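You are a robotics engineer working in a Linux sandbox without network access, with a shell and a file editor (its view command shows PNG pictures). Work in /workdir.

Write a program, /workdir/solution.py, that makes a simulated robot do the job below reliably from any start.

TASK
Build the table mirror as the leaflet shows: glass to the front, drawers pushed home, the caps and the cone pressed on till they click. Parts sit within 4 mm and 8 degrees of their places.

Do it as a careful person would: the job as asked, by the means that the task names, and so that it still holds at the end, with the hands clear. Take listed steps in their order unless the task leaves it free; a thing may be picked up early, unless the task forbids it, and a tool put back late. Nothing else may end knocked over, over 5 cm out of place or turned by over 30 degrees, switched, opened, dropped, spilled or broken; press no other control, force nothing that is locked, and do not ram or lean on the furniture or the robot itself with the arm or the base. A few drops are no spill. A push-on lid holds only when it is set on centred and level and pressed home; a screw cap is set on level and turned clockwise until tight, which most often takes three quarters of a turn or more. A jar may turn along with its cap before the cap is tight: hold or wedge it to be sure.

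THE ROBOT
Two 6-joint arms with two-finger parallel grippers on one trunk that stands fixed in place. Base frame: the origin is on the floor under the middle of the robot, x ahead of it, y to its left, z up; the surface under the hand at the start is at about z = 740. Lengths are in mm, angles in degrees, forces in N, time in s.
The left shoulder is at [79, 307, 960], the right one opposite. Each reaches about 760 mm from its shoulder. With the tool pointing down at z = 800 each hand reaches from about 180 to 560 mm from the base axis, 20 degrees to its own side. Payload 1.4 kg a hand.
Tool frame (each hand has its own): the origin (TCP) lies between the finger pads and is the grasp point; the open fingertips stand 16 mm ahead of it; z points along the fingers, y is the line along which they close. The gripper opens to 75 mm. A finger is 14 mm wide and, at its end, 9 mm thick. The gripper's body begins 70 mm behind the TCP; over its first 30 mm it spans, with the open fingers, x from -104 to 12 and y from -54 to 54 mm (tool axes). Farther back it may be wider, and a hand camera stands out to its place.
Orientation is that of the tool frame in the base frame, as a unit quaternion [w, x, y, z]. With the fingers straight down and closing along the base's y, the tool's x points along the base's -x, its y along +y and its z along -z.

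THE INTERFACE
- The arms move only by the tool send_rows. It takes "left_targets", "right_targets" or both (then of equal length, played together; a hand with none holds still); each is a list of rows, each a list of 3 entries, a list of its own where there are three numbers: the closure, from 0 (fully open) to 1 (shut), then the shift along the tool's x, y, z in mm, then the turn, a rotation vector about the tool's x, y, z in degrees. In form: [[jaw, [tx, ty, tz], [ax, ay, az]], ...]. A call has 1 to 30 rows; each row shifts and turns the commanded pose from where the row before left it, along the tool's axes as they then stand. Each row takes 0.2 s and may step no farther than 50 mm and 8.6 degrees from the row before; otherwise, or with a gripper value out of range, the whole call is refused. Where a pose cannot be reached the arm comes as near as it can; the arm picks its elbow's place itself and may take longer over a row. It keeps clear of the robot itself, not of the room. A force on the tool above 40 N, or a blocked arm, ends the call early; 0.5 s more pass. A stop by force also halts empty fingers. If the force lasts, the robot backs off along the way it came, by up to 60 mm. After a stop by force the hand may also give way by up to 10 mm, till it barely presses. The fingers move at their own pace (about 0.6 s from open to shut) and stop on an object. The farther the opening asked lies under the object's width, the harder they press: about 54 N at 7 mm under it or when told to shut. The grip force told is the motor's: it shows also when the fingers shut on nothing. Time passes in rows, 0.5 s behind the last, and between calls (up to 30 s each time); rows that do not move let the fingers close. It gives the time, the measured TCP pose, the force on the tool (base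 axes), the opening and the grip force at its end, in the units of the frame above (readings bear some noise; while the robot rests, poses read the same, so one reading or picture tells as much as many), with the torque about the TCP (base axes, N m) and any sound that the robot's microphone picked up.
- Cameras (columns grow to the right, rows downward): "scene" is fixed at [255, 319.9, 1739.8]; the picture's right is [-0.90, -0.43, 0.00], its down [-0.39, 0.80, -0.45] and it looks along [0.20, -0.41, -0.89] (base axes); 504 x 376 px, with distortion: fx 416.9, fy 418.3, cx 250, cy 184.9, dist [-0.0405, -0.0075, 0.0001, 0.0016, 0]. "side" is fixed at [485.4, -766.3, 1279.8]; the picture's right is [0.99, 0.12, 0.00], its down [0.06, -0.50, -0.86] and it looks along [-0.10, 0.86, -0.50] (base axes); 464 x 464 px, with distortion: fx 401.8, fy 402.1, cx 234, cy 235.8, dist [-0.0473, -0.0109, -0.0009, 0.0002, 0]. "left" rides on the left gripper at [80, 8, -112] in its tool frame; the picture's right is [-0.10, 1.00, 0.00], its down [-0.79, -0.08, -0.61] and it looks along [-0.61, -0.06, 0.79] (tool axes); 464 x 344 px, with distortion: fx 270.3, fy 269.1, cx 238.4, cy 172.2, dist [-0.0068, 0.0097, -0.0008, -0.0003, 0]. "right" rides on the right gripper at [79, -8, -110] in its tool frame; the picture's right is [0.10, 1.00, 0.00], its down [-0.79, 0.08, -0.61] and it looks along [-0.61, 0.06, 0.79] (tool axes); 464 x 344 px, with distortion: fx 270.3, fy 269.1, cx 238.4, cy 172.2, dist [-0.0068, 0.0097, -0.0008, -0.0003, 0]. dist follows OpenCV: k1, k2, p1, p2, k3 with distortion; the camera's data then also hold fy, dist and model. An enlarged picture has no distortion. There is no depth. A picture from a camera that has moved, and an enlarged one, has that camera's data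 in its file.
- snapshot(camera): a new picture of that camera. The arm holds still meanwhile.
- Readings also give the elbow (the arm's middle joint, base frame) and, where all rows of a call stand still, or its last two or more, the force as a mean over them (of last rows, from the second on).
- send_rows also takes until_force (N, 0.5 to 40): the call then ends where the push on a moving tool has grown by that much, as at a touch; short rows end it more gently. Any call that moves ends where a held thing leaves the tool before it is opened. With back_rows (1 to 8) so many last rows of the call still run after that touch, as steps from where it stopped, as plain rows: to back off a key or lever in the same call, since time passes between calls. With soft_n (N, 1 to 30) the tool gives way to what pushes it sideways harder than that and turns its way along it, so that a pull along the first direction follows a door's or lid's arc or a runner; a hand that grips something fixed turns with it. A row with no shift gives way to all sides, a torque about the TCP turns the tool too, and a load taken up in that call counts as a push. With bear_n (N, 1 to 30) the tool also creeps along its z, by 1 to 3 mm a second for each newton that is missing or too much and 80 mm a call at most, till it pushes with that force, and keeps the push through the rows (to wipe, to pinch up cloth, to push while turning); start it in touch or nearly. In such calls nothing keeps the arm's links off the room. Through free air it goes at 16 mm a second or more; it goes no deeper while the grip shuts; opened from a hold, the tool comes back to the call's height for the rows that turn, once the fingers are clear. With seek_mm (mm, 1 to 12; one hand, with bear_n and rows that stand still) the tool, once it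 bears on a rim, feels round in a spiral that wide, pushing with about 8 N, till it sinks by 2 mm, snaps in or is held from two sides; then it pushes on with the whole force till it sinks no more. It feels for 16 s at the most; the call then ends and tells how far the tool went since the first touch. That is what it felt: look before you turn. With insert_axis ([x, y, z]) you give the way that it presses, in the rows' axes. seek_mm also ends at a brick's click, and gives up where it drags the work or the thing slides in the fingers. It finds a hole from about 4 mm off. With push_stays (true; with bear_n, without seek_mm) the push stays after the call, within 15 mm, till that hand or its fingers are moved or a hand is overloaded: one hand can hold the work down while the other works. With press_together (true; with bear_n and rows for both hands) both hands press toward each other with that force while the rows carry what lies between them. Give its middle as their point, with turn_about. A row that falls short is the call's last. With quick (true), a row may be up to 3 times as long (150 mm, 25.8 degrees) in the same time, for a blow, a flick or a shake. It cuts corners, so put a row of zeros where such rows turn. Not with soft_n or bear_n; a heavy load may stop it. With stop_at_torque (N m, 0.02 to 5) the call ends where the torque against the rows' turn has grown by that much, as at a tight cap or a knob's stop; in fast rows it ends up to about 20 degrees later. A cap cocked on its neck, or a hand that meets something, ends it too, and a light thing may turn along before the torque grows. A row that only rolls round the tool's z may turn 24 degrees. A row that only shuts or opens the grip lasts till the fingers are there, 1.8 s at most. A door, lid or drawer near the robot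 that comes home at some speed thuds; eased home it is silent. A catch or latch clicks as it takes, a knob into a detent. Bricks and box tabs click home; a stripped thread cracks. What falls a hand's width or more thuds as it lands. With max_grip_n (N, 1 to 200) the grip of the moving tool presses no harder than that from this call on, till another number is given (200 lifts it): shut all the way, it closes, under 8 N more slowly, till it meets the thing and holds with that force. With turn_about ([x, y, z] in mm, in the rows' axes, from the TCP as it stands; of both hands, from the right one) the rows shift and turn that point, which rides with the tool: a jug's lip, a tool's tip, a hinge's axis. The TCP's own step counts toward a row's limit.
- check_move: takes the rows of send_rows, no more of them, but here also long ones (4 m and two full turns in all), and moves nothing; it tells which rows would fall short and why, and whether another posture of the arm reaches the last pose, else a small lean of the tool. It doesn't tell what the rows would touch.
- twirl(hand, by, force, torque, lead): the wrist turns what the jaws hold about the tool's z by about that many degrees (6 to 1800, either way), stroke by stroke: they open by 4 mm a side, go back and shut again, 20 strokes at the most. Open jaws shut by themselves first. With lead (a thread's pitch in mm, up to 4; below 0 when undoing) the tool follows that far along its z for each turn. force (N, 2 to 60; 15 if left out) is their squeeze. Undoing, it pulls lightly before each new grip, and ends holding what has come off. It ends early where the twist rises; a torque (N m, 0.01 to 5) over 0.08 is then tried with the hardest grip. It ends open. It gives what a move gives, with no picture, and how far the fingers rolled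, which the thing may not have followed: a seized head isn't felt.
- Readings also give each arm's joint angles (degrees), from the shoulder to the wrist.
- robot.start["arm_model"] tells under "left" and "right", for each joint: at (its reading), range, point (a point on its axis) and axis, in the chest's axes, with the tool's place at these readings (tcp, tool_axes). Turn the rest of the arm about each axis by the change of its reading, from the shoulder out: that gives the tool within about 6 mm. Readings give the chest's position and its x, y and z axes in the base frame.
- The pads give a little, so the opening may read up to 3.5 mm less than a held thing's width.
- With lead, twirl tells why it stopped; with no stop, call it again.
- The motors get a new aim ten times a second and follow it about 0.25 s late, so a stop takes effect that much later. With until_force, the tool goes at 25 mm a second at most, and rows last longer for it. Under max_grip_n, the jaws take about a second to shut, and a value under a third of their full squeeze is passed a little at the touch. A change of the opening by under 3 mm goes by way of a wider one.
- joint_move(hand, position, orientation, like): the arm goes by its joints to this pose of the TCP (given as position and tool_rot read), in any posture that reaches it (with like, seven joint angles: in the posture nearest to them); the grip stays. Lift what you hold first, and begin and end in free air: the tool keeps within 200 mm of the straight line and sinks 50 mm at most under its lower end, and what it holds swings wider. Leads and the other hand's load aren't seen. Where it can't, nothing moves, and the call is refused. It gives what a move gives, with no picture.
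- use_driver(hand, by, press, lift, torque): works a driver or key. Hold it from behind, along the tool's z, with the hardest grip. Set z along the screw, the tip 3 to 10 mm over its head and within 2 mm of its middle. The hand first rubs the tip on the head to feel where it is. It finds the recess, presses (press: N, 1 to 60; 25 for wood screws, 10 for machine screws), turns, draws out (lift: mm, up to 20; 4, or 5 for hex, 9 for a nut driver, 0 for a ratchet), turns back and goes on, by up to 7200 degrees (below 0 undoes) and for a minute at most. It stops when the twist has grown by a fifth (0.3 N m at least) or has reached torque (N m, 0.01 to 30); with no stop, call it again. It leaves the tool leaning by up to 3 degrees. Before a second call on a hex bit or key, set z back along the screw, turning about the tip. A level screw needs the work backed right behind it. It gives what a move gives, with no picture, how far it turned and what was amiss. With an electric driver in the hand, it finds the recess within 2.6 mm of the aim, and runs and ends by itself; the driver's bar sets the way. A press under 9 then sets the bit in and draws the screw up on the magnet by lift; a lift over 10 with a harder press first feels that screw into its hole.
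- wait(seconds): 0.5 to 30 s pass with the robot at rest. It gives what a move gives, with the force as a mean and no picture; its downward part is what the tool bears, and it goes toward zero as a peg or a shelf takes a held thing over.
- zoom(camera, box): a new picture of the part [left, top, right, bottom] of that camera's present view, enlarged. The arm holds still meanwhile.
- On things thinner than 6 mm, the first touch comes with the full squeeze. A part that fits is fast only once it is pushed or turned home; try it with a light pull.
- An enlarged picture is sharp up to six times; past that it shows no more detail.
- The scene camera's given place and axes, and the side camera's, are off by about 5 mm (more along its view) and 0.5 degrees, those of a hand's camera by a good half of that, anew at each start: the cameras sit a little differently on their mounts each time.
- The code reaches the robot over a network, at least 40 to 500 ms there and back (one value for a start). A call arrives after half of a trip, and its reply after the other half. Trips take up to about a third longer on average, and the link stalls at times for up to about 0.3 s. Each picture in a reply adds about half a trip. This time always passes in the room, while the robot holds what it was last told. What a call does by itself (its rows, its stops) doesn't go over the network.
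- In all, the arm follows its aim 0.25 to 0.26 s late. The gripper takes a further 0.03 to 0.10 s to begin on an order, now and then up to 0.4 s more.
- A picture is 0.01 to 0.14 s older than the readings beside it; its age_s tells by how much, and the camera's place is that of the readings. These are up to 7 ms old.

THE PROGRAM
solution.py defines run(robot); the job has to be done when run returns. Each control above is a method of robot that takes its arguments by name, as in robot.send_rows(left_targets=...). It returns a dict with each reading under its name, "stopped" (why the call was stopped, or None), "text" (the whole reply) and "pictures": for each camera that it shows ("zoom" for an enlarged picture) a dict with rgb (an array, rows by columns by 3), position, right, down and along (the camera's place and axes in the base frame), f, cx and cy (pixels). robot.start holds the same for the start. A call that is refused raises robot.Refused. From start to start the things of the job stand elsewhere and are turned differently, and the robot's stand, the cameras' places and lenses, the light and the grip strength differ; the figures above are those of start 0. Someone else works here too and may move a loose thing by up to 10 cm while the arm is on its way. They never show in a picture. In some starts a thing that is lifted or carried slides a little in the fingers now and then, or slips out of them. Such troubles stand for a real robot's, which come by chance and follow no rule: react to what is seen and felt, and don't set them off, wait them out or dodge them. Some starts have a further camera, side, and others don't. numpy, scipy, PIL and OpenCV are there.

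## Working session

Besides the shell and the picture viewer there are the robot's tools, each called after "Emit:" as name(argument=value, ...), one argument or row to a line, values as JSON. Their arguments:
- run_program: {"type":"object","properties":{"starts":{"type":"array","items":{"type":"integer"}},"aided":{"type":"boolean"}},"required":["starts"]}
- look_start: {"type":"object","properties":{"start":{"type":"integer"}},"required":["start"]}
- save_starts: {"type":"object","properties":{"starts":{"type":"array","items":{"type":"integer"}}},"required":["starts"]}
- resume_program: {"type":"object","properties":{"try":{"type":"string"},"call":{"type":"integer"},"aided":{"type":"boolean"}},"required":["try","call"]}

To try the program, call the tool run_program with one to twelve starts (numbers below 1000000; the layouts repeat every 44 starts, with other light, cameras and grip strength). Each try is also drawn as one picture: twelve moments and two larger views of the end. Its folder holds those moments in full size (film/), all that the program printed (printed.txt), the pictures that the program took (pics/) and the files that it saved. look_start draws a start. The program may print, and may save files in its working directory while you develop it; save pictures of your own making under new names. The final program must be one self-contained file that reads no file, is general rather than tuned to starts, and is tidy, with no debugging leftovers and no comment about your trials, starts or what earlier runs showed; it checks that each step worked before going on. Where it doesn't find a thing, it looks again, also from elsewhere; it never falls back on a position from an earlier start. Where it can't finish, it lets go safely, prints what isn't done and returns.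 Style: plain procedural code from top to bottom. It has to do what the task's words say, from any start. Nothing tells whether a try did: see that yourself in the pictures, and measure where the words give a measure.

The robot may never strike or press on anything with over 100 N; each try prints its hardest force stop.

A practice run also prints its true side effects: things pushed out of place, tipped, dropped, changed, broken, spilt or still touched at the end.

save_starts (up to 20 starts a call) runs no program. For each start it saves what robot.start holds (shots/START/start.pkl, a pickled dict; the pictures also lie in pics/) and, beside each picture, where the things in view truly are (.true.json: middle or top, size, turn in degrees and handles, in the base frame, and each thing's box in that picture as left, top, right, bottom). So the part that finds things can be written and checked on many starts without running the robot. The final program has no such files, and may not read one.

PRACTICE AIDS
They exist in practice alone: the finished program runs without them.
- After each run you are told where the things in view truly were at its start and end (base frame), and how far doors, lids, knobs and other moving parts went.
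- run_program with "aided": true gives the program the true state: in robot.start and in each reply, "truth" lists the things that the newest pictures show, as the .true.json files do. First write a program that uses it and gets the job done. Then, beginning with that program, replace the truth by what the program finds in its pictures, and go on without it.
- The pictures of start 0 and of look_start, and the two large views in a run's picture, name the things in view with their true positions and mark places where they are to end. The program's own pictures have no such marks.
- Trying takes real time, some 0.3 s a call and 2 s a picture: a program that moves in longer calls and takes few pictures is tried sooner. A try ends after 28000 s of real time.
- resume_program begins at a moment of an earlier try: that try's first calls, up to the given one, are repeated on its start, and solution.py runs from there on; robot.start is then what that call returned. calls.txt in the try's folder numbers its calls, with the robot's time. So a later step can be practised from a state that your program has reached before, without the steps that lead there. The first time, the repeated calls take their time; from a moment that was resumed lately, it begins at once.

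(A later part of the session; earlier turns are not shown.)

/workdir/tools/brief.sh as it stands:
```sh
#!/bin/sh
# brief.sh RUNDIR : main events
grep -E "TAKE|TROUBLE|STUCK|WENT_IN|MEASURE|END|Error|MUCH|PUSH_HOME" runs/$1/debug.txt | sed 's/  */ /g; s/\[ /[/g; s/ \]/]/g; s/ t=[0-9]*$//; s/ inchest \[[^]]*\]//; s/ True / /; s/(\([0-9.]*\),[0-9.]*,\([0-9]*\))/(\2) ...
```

```bash
cd /workdir && for s in 133 139; do echo == $s; sh tools/brief.sh 038_start$s "MEASURE\|WENT_IN\|moved MUCH\|PUSH_HOME" | cut -c1-200 | tail -36; done
```

```text
== 133
[32] TAKE dish left pitch 22 w 44.2 cost 2.2
[54] TAKE chest left pitch 12 w 22.4 cost 7.9
[74] TAKE pink left pitch 30 w 58 cost 1.6
[125] TAKE green left pitch 15 w 58 cost 2.2
[145] TAKE green left pitch 30 w 58 cost 1.6
[194] TAKE purple left pitch 15 w 58 cost 0.1
[204] TROUBLE the purple has left the fingers
[224] TAKE purple left pitch 15 w 58 cost 0.3
[244] TAKE purple left pitch 30 w 58 cost 1.2
[257] held purple slid MUCH [0.4 -0.3 0.6 -0. 4.9 -0.1] r[-4.8 0.8 -0.1] err [-0.3 2. -1.5] ttilt 4
[258] TROUBLE the left hand came too near the trunk or the other arm
[290] STUCK purple []
[327] TAKE cone left pitch 12 w 23.8 cost 0.3
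[368] TAKE dish left pitch 12 w 44.2 cost 0.0
[402] TAKE post 2 left pitch 24 w 13.8 cost 0.0
[412] TROUBLE the post 2 has left the fingers
[431] TROUBLE the post 2 is not where it seemed to be
[450] TROUBLE the post 2 is not where it seemed to be
[467] TROUBLE the post 2 is not where it seemed to be
[484] TROUBLE the post 2 is not where it seemed to be
[503] TROUBLE the post 2 is not where it seemed to be
[520] TROUBLE the post 2 is not where it seemed to be
[539] TROUBLE the post 2 is not where it seemed to be
[562] TAKE post 1 left pitch 36 w 13.8 cost 1.5
[596] TROUBLE the post 2 cannot be put by
[606] TROUBLE the post 2 cannot be put by
[612] TROUBLE the post 2 cannot be put by
[618] TROUBLE the post 2 cannot be put by
[624] TROUBLE the post 2 cannot be put by
[630] TROUBLE the post 2 cannot be put by
[636] TROUBLE the post 2 cannot be put by
[642] TROUBLE the post 2 cannot be put by
[648] TROUBLE the post 2 cannot be put by
[654] TROUBLE the post 2 cannot be put by
[666] END t=1620 cpu=171
== 139
[32] TAKE dish left pitch 12 w 44.2 cost 0.6
[54] TAKE chest right pitch 36 w 22.4 cost 4.5
[79] TAKE purple left pitch 24 w 58 cost 2.3
[130] TAKE green left pitch 24 w 58 cost 2.1
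[143] held green slid MUCH [5.8 -0.3 9.5 -0.2 15.5 -0.4] r[-15.4 0.5 -0.] err [-0.7 -0.3 0.6] ttilt 16
[174] TAKE pink left pitch 30 w 58 cost 4.3
[223] TAKE cone right pitch 12 w 23.8 cost 0.3
[263] TAKE dish left pitch 12 w 44.2 cost 0.0
[274] TROUBLE the dish has left the fingers
[288] TAKE dish left pitch 3 w 44.2 cost 0.8
[308] TAKE dish left pitch 12 w 44.2 cost 0.0
[348] TAKE post 2 left pitch 36 w 13.8 cost 0.6
[360] TROUBLE the post 2 has left the fingers
[377] TROUBLE the post 2 is not where it seemed to be
[391] TROUBLE the post 2 is not where it seemed to be
[408] TROUBLE the post 2 is not where it seemed to be
[440] TAKE post 1 right pitch 48 w 13.8 cost 2.9
[450] TROUBLE the post 1 has left the fingers
[469] TROUBLE the post 1 cannot be put by
[477] TAKE chest left pitch 12 w 22.4 cost 12.1
[498] TAKE post 1 right pitch 8 w 13.8 cost 23.2
[510] held post 1 slid MUCH [0.8 -0. 4.7 -0.1 -6.8 -0.1] r[77.2 -40.5 -44.] err [-0.7 -0.1 -3.5] ttilt 88
[523] TAKE post 1 left pitch 24 w 13.8 cost 18.6
[530] TROUBLE the hand met something on its way to the post 1
[546] TROUBLE the post 1 cannot be put by
[554] TAKE chest left pitch 0 w 22.4 cost 12.0
[576] TROUBLE the post 1 cannot be put by
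[586] TAKE chest right pitch 12 w 22.4 cost 11.2
[605] TROUBLE the post 1 cannot be put by
[621] END t=1472 cpu=166
```

```bash
cd /workdir && grep -n "^\[\(41[2-9]\|4[2-9][0-9]\|5[0-6][0-9]\)\]" runs/038_start133/debug.txt | grep -v "\]   [lr] " | cut -c1-330 | head -70; ls runs/038_start133/dbg | tr '\n' ' ' | tail -c 900
```

```text
609:[412] TROUBLE the post 2 has left the fingers
610:[412] RECOVER t=1092
613:[414] SURVEY t=1095
615:[420] SEEK post 2 1 0.40(0.61,0.52,64) 0.34(0.51,0.51,60) 0.23(0.34,0.56,50) 0.34(0.52,0.50,64) 0.24(0.34,0.57,56) 0.35(0.53,0.50,66) 0.36(0.56,0.50,66) 0.25(0.38,0.49,56) 0.26(0.37,0.57,44) 0.25(0.36,0.56,51) 0.25(0.36,0.57,40) 0.28(0.40,0.58,38) 0.27(0.41,0.49,60) 0.34(0.50,0.56,53) at [ 189.  -148.   748.2] up [ 0.  -1.  
616:[420] STOCK missing [] chest est [474.4  88.2 785. ] y-95.3 t0.0 true [476.0, 90.0, 785.0] y-95.0 t0
617:[420] NEXT_STEP t=1107
618:[420] EXAMINE post 2 t=1107
621:[424] LOOK r board found fix [1.1 0.2 0.7] m 237/288
627:[431] LOOK l board found fix [ 1.5 -0.4  1.2] m 345/407
628:[431] SEEK post 2 2 0.00(0.00,0.00,0) 0.16(0.39,0.17,317) 0.16(0.37,0.17,312) 0.08(0.23,0.08,298) 0.13(0.32,0.14,314) 0.10(0.29,0.07,232) 0.19(0.45,0.18,292) 0.16(0.42,0.12,298) 0.16(0.39,0.15,314) 0.20(0.45,0.23,290) 0.04(0.11,0.12,302) 0.15(0.34,0.21,308) 0.12(0.34,0.06,241) 0.15(0.35,0.18,316) NONE
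629:[431] TROUBLE the post 2 is not where it seemed to be
630:[431] RECOVER t=1144
633:[433] SURVEY t=1148
637:[441] SEEK post 2 1 0.33(0.51,0.51,60) 0.41(0.61,0.52,64) 0.23(0.34,0.55,50) 0.34(0.52,0.51,64) 0.34(0.52,0.50,66) 0.24(0.34,0.56,55) 0.37(0.56,0.50,66) 0.26(0.37,0.56,44) 0.24(0.37,0.50,56) 0.25(0.36,0.56,40) 0.26(0.37,0.55,50) 0.24(0.37,0.50,60) 0.28(0.40,0.56,38) 0.21(0.30,0.56,52) NONE
638:[441] STOCK missing ['post 2'] chest est [474.4  88.2 785. ] y-95.3 t0.0 true [476.0, 90.0, 785.0] y-95.0 t0
639:[444] SEEK post 2 1 0.40(0.65,0.46,72) 0.46(0.75,0.45,66) 0.39(0.68,0.40,76) 0.16(0.31,0.31,108) 0.43(0.79,0.36,75) 0.24(0.42,0.38,102) 0.24(0.43,0.38,112) 0.05(0.11,0.32,66) 0.08(0.16,0.28,66) 0.24(0.42,0.40,108) 0.40(0.64,0.47,50) 0.24(0.44,0.36,112) 0.17(0.30,0.35,108) 0.25(0.43,0.40,106) at [ 421.  -231.4  753.9] up [-0.
640:[444] STOCK missing [] chest est [474.4  88.2 785. ] y-95.3 t0.0 true [476.0, 90.0, 785.0] y-95.0 t0
641:[444] NEXT_STEP t=1179
642:[444] EXAMINE post 2 t=1179
644:[447] LOOK r board found fix [-1.1  0.4 -1.5] m 975/1314
646:[450] LOOK r board found fix [ 0.7  0.1 -0.1] m 831/1154
647:[450] SEEK post 2 2 0.18(0.39,0.22,238) 0.08(0.17,0.24,368) 0.20(0.48,0.17,171) 0.27(0.55,0.27,120) 0.05(0.12,0.17,136) 0.11(0.24,0.21,242) 0.07(0.16,0.22,373) 0.23(0.52,0.20,140) 0.21(0.47,0.21,251) 0.12(0.28,0.21,344) 0.20(0.26,0.69,146) 0.14(0.37,0.12,226) 0.26(0.56,0.24,169) 0.05(0.07,0.63,142) NONE
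648:[450] TROUBLE the post 2 is not where it seemed to be
649:[450] RECOVER t=1196
652:[452] SURVEY t=1200
654:[458] SEEK post 2 1 0.35(0.52,0.53,60) 0.41(0.61,0.53,64) 0.34(0.52,0.52,64) 0.24(0.36,0.55,52) 0.35(0.53,0.51,67) 0.26(0.38,0.56,50) 0.27(0.38,0.57,46) 0.36(0.55,0.51,66) 0.25(0.38,0.50,56) 0.32(0.46,0.56,58) 0.26(0.37,0.57,48) 0.22(0.32,0.56,54) 0.28(0.41,0.56,49) 0.23(0.36,0.50,57) NONE
655:[458] STOCK missing ['post 2'] chest est [474.4  88.2 785. ] y-95.3 t0.0 true [476.0, 90.0, 785.0] y-95.0 t0
656:[461] SEEK post 2 1 0.43(0.70,0.44,72) 0.38(0.67,0.39,76) 0.45(0.74,0.45,56) 0.26(0.46,0.39,103) 0.43(0.77,0.37,90) 0.24(0.42,0.38,102) 0.34(0.57,0.43,80) 0.26(0.48,0.33,78) 0.08(0.16,0.24,82) 0.27(0.47,0.38,106) 0.05(0.10,0.27,68) 0.24(0.44,0.36,112) 0.06(0.12,0.25,86) 0.25(0.43,0.41,104) at [ 332.5 -225.2  753.6] up [-0.7 
657:[461] STOCK missing [] chest est [474.4  88.2 785. ] y-95.3 t0.0 true [476.0, 90.0, 785.0] y-95.0 t0
658:[461] NEXT_STEP t=1216
659:[461] EXAMINE post 2 t=1216
661:[464] LOOK r board found fix [0.2 0.8 0.3] m 787/1154
663:[467] LOOK r board found fix [ 0.6 -0.5 -0.1] m 638/1011
664:[467] SEEK post 2 2 0.17(0.40,0.17,260) 0.11(0.25,0.20,274) 0.10(0.23,0.16,304) 0.15(0.36,0.15,283) 0.11(0.29,0.13,260) 0.10(0.30,0.05,272) 0.13(0.30,0.19,274) 0.13(0.29,0.22,236) 0.09(0.20,0.23,180) 0.05(0.10,0.22,251) 0.13(0.31,0.19,309) 0.15(0.32,0.23,255) 0.17(0.42,0.14,248) 0.16(0.38,0.18,210) NONE
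665:[467] TROUBLE the post 2 is not where it seemed to be
666:[467] RECOVER t=1231
669:[469] SURVEY t=1236
671:[475] SEEK post 2 1 0.34(0.51,0.51,60) 0.40(0.60,0.52,62) 0.34(0.52,0.50,64) 0.22(0.33,0.56,54) 0.27(0.39,0.56,48) 0.23(0.34,0.56,56) 0.34(0.53,0.50,66) 0.26(0.37,0.58,43) 0.37(0.56,0.51,66) 0.32(0.47,0.55,56) 0.25(0.38,0.49,56) 0.25(0.35,0.57,47) 0.27(0.39,0.56,48) 0.21(0.30,0.56,55) NONE
672:[475] STOCK missing ['post 2'] chest est [474.4  88.2 785. ] y-95.3 t0.0 true [476.0, 90.0, 785.0] y-95.0 t0
673:[478] SEEK post 2 1 0.42(0.68,0.45,74) 0.46(0.74,0.46,89) 0.38(0.66,0.40,91) 0.28(0.45,0.45,100) 0.43(0.78,0.36,77) 0.23(0.41,0.38,103) 0.26(0.47,0.38,106) 0.08(0.15,0.29,68) 0.24(0.44,0.37,112) 0.34(0.57,0.42,79) 0.24(0.40,0.40,111) 0.24(0.42,0.40,105) 0.07(0.13,0.33,64) 0.35(0.57,0.47,44) at [ 372.8 -220.9  748.9] up [-0.8
674:[478] STOCK missing [] chest est [474.4  88.2 785. ] y-95.3 t0.0 true [476.0, 90.0, 785.0] y-95.0 t0
675:[478] NEXT_STEP t=1252
676:[478] EXAMINE post 2 t=1252
678:[481] LOOK r board found fix [-0.3  0.9  0. ] m 787/1146
680:[484] LOOK r board found fix [ 0.  -0.6  0. ] m 725/1066
681:[484] SEEK post 2 2 0.14(0.37,0.11,258) 0.08(0.20,0.17,146) 0.09(0.20,0.18,138) 0.14(0.33,0.16,268) 0.09(0.21,0.18,156) 0.11(0.29,0.12,268) 0.16(0.41,0.13,237) 0.15(0.34,0.19,234) 0.16(0.54,0.00,72) 0.13(0.44,0.00,56) 0.33(0.45,0.60,71) 0.03(0.08,0.17,236) 0.03(0.07,0.20,190) 0.14(0.37,0.13,279) NONE
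682:[484] TROUBLE the post 2 is not where it seemed to be
683:[484] RECOVER t=1267
686:[486] SURVEY t=1271
688:[492] SEEK post 2 1 0.41(0.61,0.53,62) 0.34(0.51,0.53,60) 0.35(0.53,0.52,64) 0.24(0.35,0.55,50) 0.24(0.35,0.55,53) 0.36(0.54,0.52,66) 0.37(0.57,0.52,66) 0.29(0.41,0.57,50) 0.25(0.39,0.50,56) 0.33(0.47,0.56,54) 0.26(0.38,0.57,42) 0.25(0.36,0.57,44) 0.33(0.49,0.53,68) 0.25(0.36,0.57,48) NONE
689:[492] STOCK missing ['post 2'] chest est [474.4  88.2 785. ] y-95.3 t0.0 true [476.0, 90.0, 785.0] y-95.0 t0
690:[495] SEEK post 2 1 0.43(0.69,0.46,72) 0.44(0.71,0.45,62) 0.39(0.68,0.40,76) 0.28(0.45,0.44,95) 0.44(0.80,0.36,74) 0.23(0.41,0.37,103) 0.34(0.57,0.42,80) 0.08(0.16,0.25,80) 0.27(0.50,0.33,78) 0.27(0.48,0.37,106) 0.24(0.44,0.36,112) 0.06(0.11,0.29,68) 0.25(0.43,0.40,104) 0.06(0.13,0.24,87) NONE
691:[495] STOCK missing ['post 2'] chest est [474.4  88.2 785. ] y-95.3 t0.0 true [476.0, 90.0, 785.0] y-95.0 t0
692:[495] NEXT_STEP t=1289
694:[497] LOOK l board found fix [-0.6 -1.4  0.7] m 376/488
695:[497] SEEK post 2 1 0.51(0.72,0.58,75) 0.50(0.68,0.62,52) 0.47(0.65,0.60,82) 0.43(0.58,0.63,85) 0.38(0.53,0.60,82) 0.42(0.59,0.61,60) 0.43(0.73,0.42,54) 0.40(0.54,0.61,57) 0.45(0.74,0.45,49) 0.37(0.51,0.60,62) 0.38(0.62,0.43,48) 0.17(0.26,0.50,45) 0.32(0.50,0.47,56) 0.13(0.18,0.59,41) at [186.2  -9.7 748.2] up [ 0.  -1.   0.
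696:[497] STOCK missing [] chest est [474.4  88.2 785. ] y-95.3 t0.0 true [476.0, 90.0, 785.0] y-95.0 t0
697:[497] EXAMINE post 2 t=1298
699:[500] LOOK l board found fix [ 1.7  1.7 -1.2] m 345/456
701:[503] LOOK l board found fix [ 0.  -1.3  0.6] m 408/499
702:[503] SEEK post 2 2 0.10(0.22,0.19,302) 0.11(0.24,0.24,294) 0.18(0.34,0.33,300) 0.14(0.29,0.27,300) 0.17(0.33,0.29,292) 0.17(0.31,0.37,300) 0.16(0.32,0.29,292) 0.19(0.30,0.45,293) 0.20(0.32,0.44,310) 0.10(0.19,0.30,303) 0.08(0.17,0.19,284) 0.10(0.23,0.21,296) 0.09(0.22,0.18,302) 0.17(0.31,0.34,300) NONE
703:[503] TROUBLE the post 2 is not where it seemed to be
704:[503] RECOVER t=1312
707:[505] SURVEY t=1316
710:[512] SEEK post 2 1 0.34(0.52,0.52,60) 0.24(0.34,0.56,53) 0.34(0.52,0.50,64) 0.34(0.53,0.50,66) 0.26(0.38,0.56,50) 0.27(0.38,0.57,44) 0.33(0.48,0.56,58) 0.25(0.39,0.50,55) 0.24(0.35,0.57,48) 0.23(0.37,0.48,60) 0.28(0.40,0.56,49) 0.21(0.30,0.55,56) 0.32(0.49,0.51,66) 0.25(0.38,0.52,69) at [ 146.7 -273.9  745.4] up [-0.  1.  0
711:[512] STOCK missing [] chest est [474.4  88.2 785. ] y-95.3 t0.0 true [476.0, 90.0, 785.0] y-95.0 t0
712:[512] NEXT_STEP t=1335
713:[512] EXAMINE post 2 t=1335
717:[517] LOOK l board found fix [-2.   0.4 -1.2] m 113/140
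719:[520] LOOK l board found fix [-0.6  0.4 -0.3] m 184/356
jpg 0356.jpg 0358.jpg 0360.jpg 0361.jpg 0368.jpg 0372.jpg 0374.jpg 0380.jpg 0381.jpg 0383.jpg 0385.jpg 0386.jpg 0388.jpg 0390.jpg 0391.jpg 0393.jpg 0395.jpg 0396.jpg 0402.jpg 0406.jpg 0408.jpg 0420s.jpg 0424.jpg 0431.jpg 0431e.jpg 0441s.jpg 0444s.jpg 0447.jpg 0450.jpg 0450e.jpg 0458s.jpg 0461s.jpg 0464.jpg 0467.jpg 0467e.jpg 0475s.jpg 0478s.jpg 0481.jpg 0484.jpg 0484e.jpg 0492s.jpg 0495s.jpg 0497.jpg 0497e.jpg 0497s.jpg 0500.jpg 0503.jpg 0503e.jpg 0512s.jpg 0517.jpg 0520.jpg 0520e.jpg 0528s.jpg 0531s.jpg 0533.jpg 0533e.jpg 0533s.jpg 0536.jpg 0539.jpg 0539e.jpg 0549s.jpg 0552s.jpg 0554.jpg 0554e.jpg 0554s.jpg 0556.jpg 0556e.jpg 0556s.jpg 0559.jpg 0562.jpg 0562e.jpg 0565.jpg 0567.jpg 0572.jpg 0573.jpg 0575.jpg 0577.jpg 0579.jpg 0581.jpg 0583.jpg 0585.jpg 0587.jpg 0589.jpg 0596.jpg 0606s.jpg 0612s.jpg 0618s.jpg 0624s.jpg 0630s.jpg 0636s.jpg 0642s.jpg 0648s.jpg 0654s.jpg 0660s.jpg 0666s.jpg 
```

```bash
cd /workdir && python3 tools/mont.py v/a.png 2 0.9 runs/038_start133/dbg/0420s.jpg runs/038_start133/dbg/0444s.jpg runs/038_start133/dbg/0556.jpg runs/038_start133/dbg/0562e.jpg; sed -n 1,120p src/find.py
```

```text
from see import *
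from parts import *


# ---------------------------------------------------------------- finding the parts in a view

PLACE, DOUBT = {}, {}      # pose and covariance of each thing that is found
SEATED = {}                # the parts that are on the chest, with their poses in its frame
UNSURE = set()             # the parts that were lost and have only been seen from afar since
PHANTOMS = []              # where a part seemed to be and was not
PARTS = ['chest', 'mirror', 'post 1', 'post 2', *DRAWERS, 'dish', 'cone', 'cap 1', 'cap 2']
FOUND = 0.33               # least score of a fit that counts
TRUNK = (SHAPES['trunk'], np.eye(4))


def thing(name):
    return shape_of(name), PLACE[name]


def riders_of(name):
    """What moves along with a thing, as (shape, pose in its frame)."""
    return [(shape_of(n), T) for n, T in SEATED.items() if name == 'chest']


def screens(but=(), grow=1.5):
    """What may hide a thing, as (shape, pose, margin)."""
    return [thing(name) + (grow,) for name in PLACE if name != 'board' and name not in but]


def lies_flat(name):
    return name in PLACE and tilt_of(PLACE[name]) > 45


def body_of(name):
    """The names that move as one with a thing."""
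    return [name, *SEATED] if name == 'chest' else [name]


def unsteady():
    """The parts on the chest whose places there are not sure."""
    return [name for name in SEATED if name not in DONE or name == 'mirror']


def firm_body(name):
    return [thing(other) for other in body_of(name) if other not in unsteady()]


def leeway(name, across, turn):
    """A covariance for a thing that may have been pushed about on what it stands on."""
    upright = kind_of(name) in ROUND and PLACE[name][2, 2] > 0.9
    tilt = turn * (0.04 if name == 'chest' else 0.15)
    return spread(across, across, 0.15 * across, tilt, tilt, 0.01 if upright else turn)


def settle_on(name, T, cov):
    PLACE[name] = T
    DOUBT[name] = cov + leeway(name, 0.6, 0.4)
    if name == 'chest':
        level, doubt = support(shape_of(name), pose(T[:3, 3], (0, 0, yaw_of(T))))
        PLACE[name] = level if doubt[0] < 1 else T
        PLACE.update({rider: PLACE[name] @ seat for rider, seat in SEATED.items()})


def set_on_chest(name, seat):
    SEATED[name], PLACE[name] = seat, PLACE['chest'] @ seat


def unseat(name):
    """Count a part that was on the chest as loose again."""
    DONE.discard(name)
    if SEATED.pop(name, None) is not None:
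        DOUBT[name] = leeway(name, 2, 2) + spread(0, 0, 1.5, 2, 2, 0)


def forget(name):
    for lost in body_of(name):
        PLACE.pop(lost, None)


def covered(view, things, grow, but=None):
    """Mask of the pixels on the things' solids, but for those of one colour."""
    mask = np.zeros(view['rgb'].shape[:2], np.uint8)
    for shape, T in things:
        for solid, colour in zip(shape['solids'], shape['colours']):
            uv, depth = project(view, apply(T, solid))
            if depth.min() > 10 and colour != but:
                cv2.fillConvexPoly(mask, cv2.convexHull(uv.round().astype(np.int32)), 1)
    return cv2.dilate(mask, np.ones((2 * grow + 1,) * 2, np.uint8)) > 0


def cast_seen(view, others):
    """The camera's colour cast, as the felt shows it where nothing hides it."""
    pts = apply(PLACE['board'], box(np.linspace(-280, 280, 40), np.linspace(-130, 130, 20), (0,)))
    pts = pts[in_picture(view, project(view, pts)[0])]
    u, v = project(view, pts[unhidden(view, pts, [], others)])[0].round().astype(int).T
    a, b, light = (channel[v, u] for channel in chroma(view['rgb']))
    offs, cast = np.c_[a, b][(light > 3.7) & (light < 5.2)] - COLOURS['felt'][:2], view['cast']
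    for gate in (0.13, 0.09, 0.09):
        felt = offs[(np.abs(offs - cast) < gate).all(axis=1)]
        if len(felt) > max(30, 0.25 * len(offs)):
            cast = np.median(felt, axis=0).tolist()
    return cast


def find_board(view):
    """The pose of the rectangle that best matches the felt in the view, or None, and the colour cast under which it does."""
    cell, n, best = 5.0, 301, (0.2, None, (0, 0))
    grid = box((np.arange(n) - n // 2) * cell, (np.arange(n) - n // 2) * cell, (0,))
    frames = [pose((450, 0, FELT_Z), (0, 0, yaw)) for yaw in range(-135, -44, 3)]
    maps = [project(view, apply(T, grid))[0].reshape(n, n, 2).astype(np.float32) for T in frames]
    for cast in ((0, 0), (0.08, -0.08), (-0.08, 0.08), (-0.07, -0.07)):
        tinted = dict(view, cast=cast)
        felt = colour_map(tinted, 'felt')
        fills = [cv2.blur(cv2.remap(felt, at, None, cv2.INTER_LINEAR), (int(300 / cell), int(600 / cell))) for at in maps]
        frame, spot = divmod(np.argmax(fills), n * n)
        T = frames[frame] @ pose(grid[spot])
        fit = locate([tinted], [(SHAPES['board'], T)], [TRUNK + (15,)], spread(12, 12, 2, 0.3, 0.3, 2.5), 3000)
        best = max(best, (fit['score'], fit['move'] @ T, cast), key=lambda option: option[0])
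    return best[1:]
```

View /workdir/v/a.png

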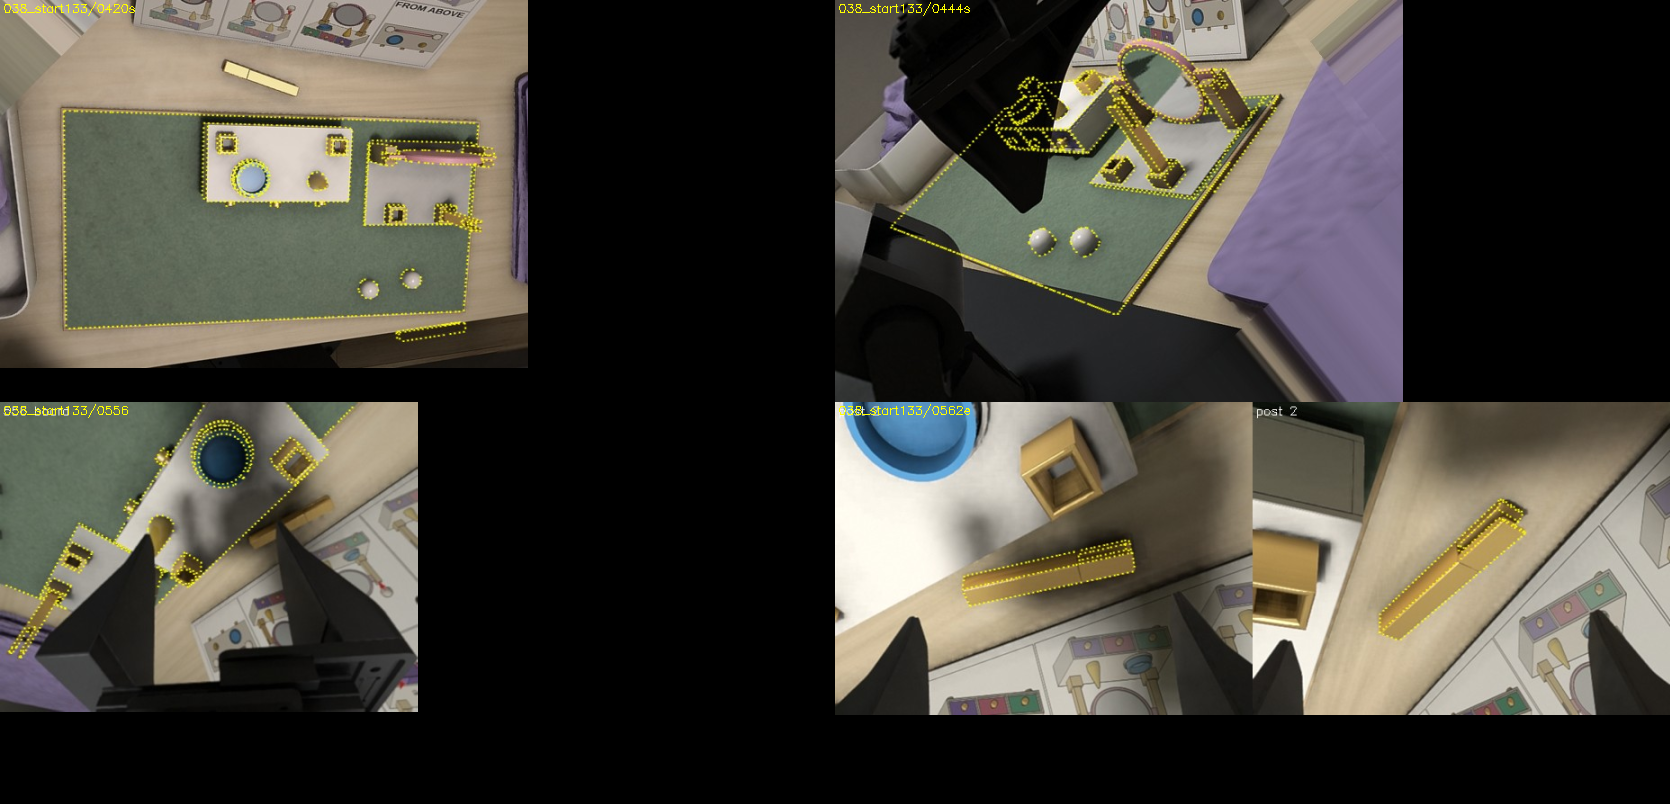

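```bash
cd /workdir && ls runs/038_start139/dbg | tr '\n' ' ' | tail -c 800; echo; grep -n "^\[\(4[5-9][0-9]\|5[0-4][0-9]\)\]" runs/038_start139/debug.txt | grep -v "\]   [lr] \|LOOK\|RECOVER\|SURVEY\|NEXT" | sed 's/SEEK \(post . .\).* at /SEEK \1 at /' | cut -c1-200 | head -60
```

```text
352.jpg 0354.jpg 0368s.jpg 0371s.jpg 0374.jpg 0377.jpg 0377e.jpg 0385s.jpg 0388.jpg 0391.jpg 0391e.jpg 0399s.jpg 0402s.jpg 0405.jpg 0408.jpg 0408e.jpg 0416s.jpg 0419s.jpg 0421.jpg 0421e.jpg 0421s.jpg 0423.jpg 0423e.jpg 0423s.jpg 0425.jpg 0425e.jpg 0425s.jpg 0427.jpg 0427e.jpg 0427s.jpg 0429.jpg 0429e.jpg 0429s.jpg 0431.jpg 0431e.jpg 0431s.jpg 0434.jpg 0434e.jpg 0434s.jpg 0437.jpg 0440.jpg 0440e.jpg 0443.jpg 0445.jpg 0457s.jpg 0460.jpg 0463.jpg 0463e.jpg 0466.jpg 0469.jpg 0469e.jpg 0477s.jpg 0480.jpg 0482.jpg 0489.jpg 0492.jpg 0498.jpg 0503.jpg 0505.jpg 0510.jpg 0513.jpg 0520.jpg 0523.jpg 0523e.jpg 0527.jpg 0529.jpg 0540s.jpg 0543.jpg 0546.jpg 0546e.jpg 0554s.jpg 0557.jpg 0559.jpg 0564.jpg 0567.jpg 0570.jpg 0576.jpg 0586s.jpg 0589.jpg 0591.jpg 0596.jpg 0599.jpg 0605.jpg 0615s.jpg 0621s.jpg 
645:[450] TROUBLE the post 1 has left the fingers
650:[457] SEEK post 1 1 at [426.7 -81.1 754.9] up [-0.8  0.6  0. ] t89 true [([423.0, -75.0, 759.0], 90), ([476.0, -80.0, 767.0], 77)]
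651:[457] SEEK post 2 1 at [486.6 -82.3 761.4] up [-0.7 -0.7 -0.1] t94 true [([423.0, -75.0, 759.0], 90), ([476.0, -80.0, 767.0], 77)]
652:[457] STOCK missing [] chest est [482.4  50.2 785. ] y-89.7 t0.0 true [478.0, 53.0, 785.0] y-89.0 t0
654:[457] EXAMINE post 1 t=1086
659:[463] SEEK post 1 2 at [427.  -79.4 759.1] up [-0.8  0.7 -0. ] t91 true [([423.0, -75.0, 759.0], 90), ([476.0, -80.0, 767.0], 77)]
660:[463] EXAMINE post 2 t=1100
665:[469] SEEK post 2 2 at [482.8 -85.2 763.8] up [-0.8 -0.6  0.2] t80 true [([423.0, -75.0, 759.0], 90), ([476.0, -80.0, 767.0], 77)]
666:[469] SET_CHEST t=1112
668:[469] BRING post 1 t=1114
669:[469] TROUBLE the post 1 cannot be put by
675:[477] STOCK missing [] chest est [482.4  50.2 785. ] y-89.7 t0.0 true [478.0, 53.0, 785.0] y-89.0 t0
677:[477] SET_CHEST t=1129
678:[477] TAKE chest left pitch 12 w 22.4 cost 12.1 t=1131
681:[480]    chest moved [-0.6 -0.1  0.   0.   0.   0.1] est [481.8  50.1 785. ] y-89.6 t0.0 true [478.0, 53.0, 785.0] y-89.0 t0
684:[482]    chest moved [ 0.8  0.5  0.   0.   0.  -0.1] est [482.6  50.6 785. ] y-89.7 t0.0 true [478.0, 53.0, 785.0] y-89.0 t0
690:[487] PUT_DOWN t=1152
691:[487] APPROACH t=1152
694:[489]    held chest slid [ 0.4 -0.3 -0.7 -0.2  0.7  0.1] est [335.5 134.8 857. ] y-89.9 t1.4 true [331.0, 137.0, 855.0] y-90.0 t1
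696:[490] LINE_UP t=1162
698:[492]    held chest slid [ 0.   0.  -0.2 -0.2 -0.  -0. ] est [337.4 129.  814.2] y-89.8 t0.4 true [334.0, 131.0, 813.0] y-90.0 t1
700:[493]    lag [-1.1  2.1 -1.2]
701:[493] LET_GO t=1172
706:[498]    chest moved [ 1.7 -1.4  0.   0.   0.   0.1] est [338.3 127.3 785. ] y-89.8 t0.0 true [335.0, 129.0, 785.0] y-90.0 t0
708:[498] BRING post 1 t=1184
709:[498] TAKE post 1 right pitch 8 w 13.8 cost 23.2 t=1185
714:[503]    post 1 moved [-0.6  0.9 -0.  -0.  -0.1 -0.1] inchest [241.6 127.2  12.1] r[ 86.8 -32.4 -31.6] err [2.4 0.5 0.1] ttilt 90
717:[505]    post 1 moved [ 0.4 -0.2 -0.1 -0.1  0.4  0.1] inchest [241.8 127.7  11.8] r[ 86.5 -32.5 -31.3] err [ 2.6  0.9 -0.1] ttilt 90
721:[508] PUT_DOWN t=1210
722:[508] APPROACH t=1210
725:[510]    held post 1 slid MUCH [ 0.8 -0.   4.7 -0.1 -6.8 -0.1] inchest [141.3 151.2  73.3] r[ 77.2 -40.5 -44. ] err [-0.7 -0.1 -3.5] ttilt 88
727:[511] LINE_UP t=1225
729:[513]    held post 1 slid [-0.  -0.   0.  -0.1  0.  -0.2] inchest [141.1 152.1  45.1] r[ 82.7 -43.5 -43.2] err [ 0.6  0.2 -4.3] ttilt 94
731:[514]    lag [-1.8  0.5 -6.8]
732:[514] LET_GO t=1232
736:[517] EXAMINE post 1 t=1236
741:[523] SEEK post 1 2 at [469.3  27.7 749.7] up [-0.6  0.8 -0.2] t99 true [([454.0, 31.0, 767.0], 103), ([502.0, -7.0, 755.0], 90)]
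742:[523] TAKE post 1 left pitch 24 w 13.8 cost 18.6 t=1252
746:[527]    post 1 moved MUCH [-0.3 -4.2  1.5  1.7 -2.5  0. ] inchest [147.  161.3  11.8] r[ 99.8 -31.2 -53.5] err [  5.8  11.7 -15.7] ttilt 103
749:[529]    post 1 moved [ 0.5 -0.1  0.  -0.   0.1 -0.1] inchest [147.2 161.7  11.8] r[ 99.7 -31.3 -53.5] err [  5.9  12.2 -15.6] ttilt 103
751:[530] TROUBLE the hand met something on its way to the post 1
759:[540] SEEK post 2 1 at [509.4 -13.5 754.8] up [ 0.8 -0.6 -0.1] t98 true [([454.0, 31.0, 767.0], 103), ([502.0, -7.0, 755.0], 90)]
760:[540] STOCK missing [] chest est [338.9 127.3 785. ] y-90.1 t0.0 true [335.0, 129.0, 785.0] y-90.0 t0
762:[540] EXAMINE post 1 t=1295
763:[540] EXAMINE post 2 t=1296
768:[546] SEEK post 2 2 at [506.4 -11.5 756. ] up [-0.8  0.6  0. ] t90 true [([454.0, 31.0, 767.0], 103), ([502.0, -7.0, 755.0], 90)]
769:[546] SET_CHEST t=1313
771:[546] BRING post 1 t=1317
772:[546] TROUBLE the post 1 cannot be put by
```

```bash
cd /workdir && mv hook.py v/hook_038.py && cp -r src v/src_038 && cat tools/t_plan.py; sed -n 1,75p src/shape.py; sed -n 1,22p src/parts.py
```

```text
"""dry run of the job on true layouts, with a perfect arm and perfect looks"""
import sys; sys.path.insert(0,'/workdir/tools')
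import build, time, numpy as np
from dv import full_truth
m=build.load()
Q={}; GAP={}; OUT=[]; N=[0]
def begin(s):
    for st in (m.JOB,m.ARM,m.HELD,m.SEATED,m.PLACE,m.DOUBT,m.DONE,m.UNSURE): st.clear()
    m.PLACE.update(full_truth(s)); m.note_elbow_room(); m.JOB.update(heard='',troubles=0,casts={},drops={},tight=[])
    for n in m.PLACE: m.DOUBT[n]=m.spread(1,1,1,1,1,1)
    for h,y in (('left',8),('right',-8)):
        M=m.pose((80,y,-112),(0,-37.6,0))@m.pose(turn=(0,0,90))
        m.ARM[h]={'x':np.zeros(24),'mount':M,'gap':75,'tuned':True,'lens':{'K':np.array([[270,0,238],[0,270,172],[0,0,1.]]),'size':np.array([464,344])}}
        Q[h]=m.forward(h,m.PARKED); GAP[h]=75
m.begin=begin
m.read_pose=lambda h:Q[h]
m.read_gap=lambda h:GAP[h]
W=[0]
def command(control,**kw):
    N[0]+=1
    for h in m.SIDE:
        for jaw,t,r in kw.get(h+'_targets',[]):
            assert np.linalg.norm(t)<=50 and np.linalg.norm(r)<=8.6,(t,r)
            Q[h]=Q[h]@m.pose(t,r); GAP[h]=W[0] if jaw==1 else 75*(1-jaw)
            if m.margin_of(m.inverse(h,Q[h]))<-1: OUT.append('LIM')
    m.JOB['heard']+=' snap'
    return {'stopped':None,'text':''}
m.command=command
def look(*a,**k): N[0]+=2; return 'found'
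m.look=look; m.look_across=lambda *a:None
m.measure=lambda name,seat,play:(seat,0.8,True)
m.survey=lambda:[m.park(h) for h in m.SIDE]
_take=m.take
def take(name,plan,*a):
    W[0]=plan['way']['width']
    OUT.append(f"{name[:4]}:{plan['hand'][0].upper()}p{plan['way']['pitch']}"+(f"l{m.tilt_of(plan['turn']):.0f}" if name=='mirror' else '')+f"c{plan['cost']:.0f}")
    _take(name,plan,*a)
m.take=take
_pd=m.put_down
def put_down(goal):
    OUT.append('>'+(f'@({goal[0,3]:.0f},{goal[1,3]:.0f},{m.yaw_of(goal):.0f})' if m.HELD['name']=='chest' else ''))
    _pd(goal)
m.put_down=put_down
_pp=m.plan_push
def plan_push(name):
    h,G=_pp(name); OUT.append(f'/{h[0]}{G[:3,2].round(1).tolist()[:2]}'.replace(' ','').replace('0.','.')); return h,G
m.plan_push=plan_push
_w=m.watch
def watch(T):
    _w(T)
    h=m.OTHER[m.HELD['hand']]
    if np.abs(m.read_joints(h)-m.PARKED).max()<4: OUT.append('NOWATCH')
m.watch=watch
m.examine=lambda n:m.UNSURE.discard(n)
m.print=lambda *a:OUT.append('['+' '.join(map(str,a))+']')
if __name__=='__main__':
  for s in map(int,sys.argv[1:]):
    OUT.clear(); t=time.time(); N[0]=0
    m.run(s)
    print(s,' '.join(OUT),f'{time.time()-t:.0f}s n{N[0]}',flush=True)
from geo import *
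from scipy.spatial import ConvexHull


# ---------------------------------------------------------------- shapes made of convex solids

def box(xs, ys, zs):
    return np.stack(np.meshgrid(xs, ys, zs, indexing='ij'), axis=-1).reshape(-1, 3).astype(float)


def circle(r, z, at=(0, 0), n=24):
    a = np.arange(n) * 2 * np.pi / n
    r = r * 2 / (1 + np.cos(np.pi / n))
    return np.c_[at[0] + r * np.cos(a), at[1] + r * np.sin(a), np.full(n, float(z))]


def turned(profile, at=(0, 0), n=24):
    return np.vstack([circle(r, z, at, n) for r, z in profile])


def along_y(pts, height=0.0):
    """Lay a shape that was turned about z along y."""
    return np.c_[pts[:, 0], pts[:, 2], pts[:, 1] + height]


def quad(xs, ys, zs):
    return box(xs, ys, zs)[[0, 1, 3, 2]]


def hull_of(pts):
    """Faces (as planes), edges (ends and both face normals) and triangles of a convex solid."""
    hull = ConvexHull(pts)
    edges = []
    for i, tri in enumerate(hull.simplices):
        for k, j in enumerate(hull.neighbors[i]):
            if j > i and hull.equations[i, :3] @ hull.equations[j, :3] < 0.99999:
                a, b = np.delete(tri, k)
                edges.append((pts[a], pts[b], hull.equations[i, :3], hull.equations[j, :3]))
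    return np.unique(hull.equations.round(6), axis=0), edges, hull


def depth_in(shape, pts):
    """Distance of points from each solid of a shape, below 0 inside (a lower bound outside)."""
    planes = shape['planes']
    return np.maximum.reduceat(pts @ planes[:, :3].T + planes[:, 3], shape['first'], axis=1)


def make_shape(solids, lines=(), step=1.5, skin_step=5.0):
    """A shape from (points, colour) solids and lines or loops, given as (points, normal), on their faces."""
    hulls = [hull_of(np.asarray(p, float)) for p, _ in solids]
    shape = {'planes': np.vstack([h[0] for h in hulls]),
             'first': np.cumsum([0] + [len(h[0]) for h in hulls[:-1]]),
             'solids': [p for p, _ in solids], 'corners': np.vstack([p for p, _ in solids]), 'feet': 0.0}
    colours = shape['colours'] = np.array([c for _, c in solids])
    edges = [e + (k,) for k, h in enumerate(hulls) for e in h[1]]
    for pts, normal in lines:
        normals = np.broadcast_to(normal, pts.shape)
        edges += [(a, b, n, n, -1) for a, b, n in zip(pts, np.roll(pts, -1, axis=0), normals)][len(pts) == 2:]
    rows = []
    for a, b, n1, n2, owner in edges:
        length = np.linalg.norm(b - a)
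        n = max(1, round(length / step))
        rows += [np.r_[a + (b - a) * (i + 0.5) / n, (b - a) / length, n1, n2, owner, length / n] for i in range(n)]
    rows = np.array(rows)
    probes = np.vstack([shape['corners'], rows[rows[:, 12] >= 0, :3]])
    shape['probes'] = probes[np.unique(np.round(probes / 5), axis=0, return_index=True)[1]]
    p, n1, n2, owner = rows[:, :3], rows[:, 6:9], rows[:, 9:12], rows[:, 12].astype(int)
    sharp = (np.sum(n1 * n2, axis=1) < 0.8) | (owner < 0)
    alike = colours[owner][:, None] == colours[None, :]
    covered = [((depth_in(shape, p + 0.2 * d) < 0) & alike).any(axis=1) for d in (n1 - n2, n2 - n1, n1 + n2)]
    seam = sharp & (owner >= 0) & (covered[0] | covered[1]) & ~covered[2]
    shape.update(edge=p[~seam], way=rows[~seam, 3:6], n1=n1[~seam], n2=n2[~seam], sharp=sharp[~seam],
                 length=rows[~seam, 13])
    rng = np.random.default_rng(0)
    skin = []
from shape import *


# ---------------------------------------------------------------- the parts and the gripper
# Each part's origin is the middle of its foot (a drawer's: of its front's foot; the mirror's: its centre),
# with x to the right and y to the back as seen from its front.

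TABLE_Z, FELT_Z = 740.0, 748.0
UP, FRONT = np.array([0, 0, 1.0]), np.array([0, -1.0, 0])
CHEST_TOP, BAY_FLOOR, BAY_PITCH, BAY_SUNK = 52.3, 12.1, 64.0, 4.0
SOCKETS, RING, PEG = [(-74.1, 26.5), (74.1, 26.5)], (-40.1, -18.8), (50.1, -21.7)
POST_HEIGHT, FORK_DEPTH, TAB_HALF, CAP_DEPTH, DRAWER_LENGTH = 107.0, 32.0, 10.4, 9.0, 90.0
DRAWERS = {'green drawer': -BAY_PITCH, 'pink drawer': 0.0, 'purple drawer': BAY_PITCH}


def square(at, half, zs):
    return box((at[0] - half, at[0] + half), (at[1] - half, at[1] + half), zs)


def chest_shape():
    solids = [(box((-98, 98), (-50, 50), (9, CHEST_TOP)), 'white'),
              (turned([(3.8, CHEST_TOP), (3.8, CHEST_TOP + 7.2)], PEG, 12), 'white')]
```

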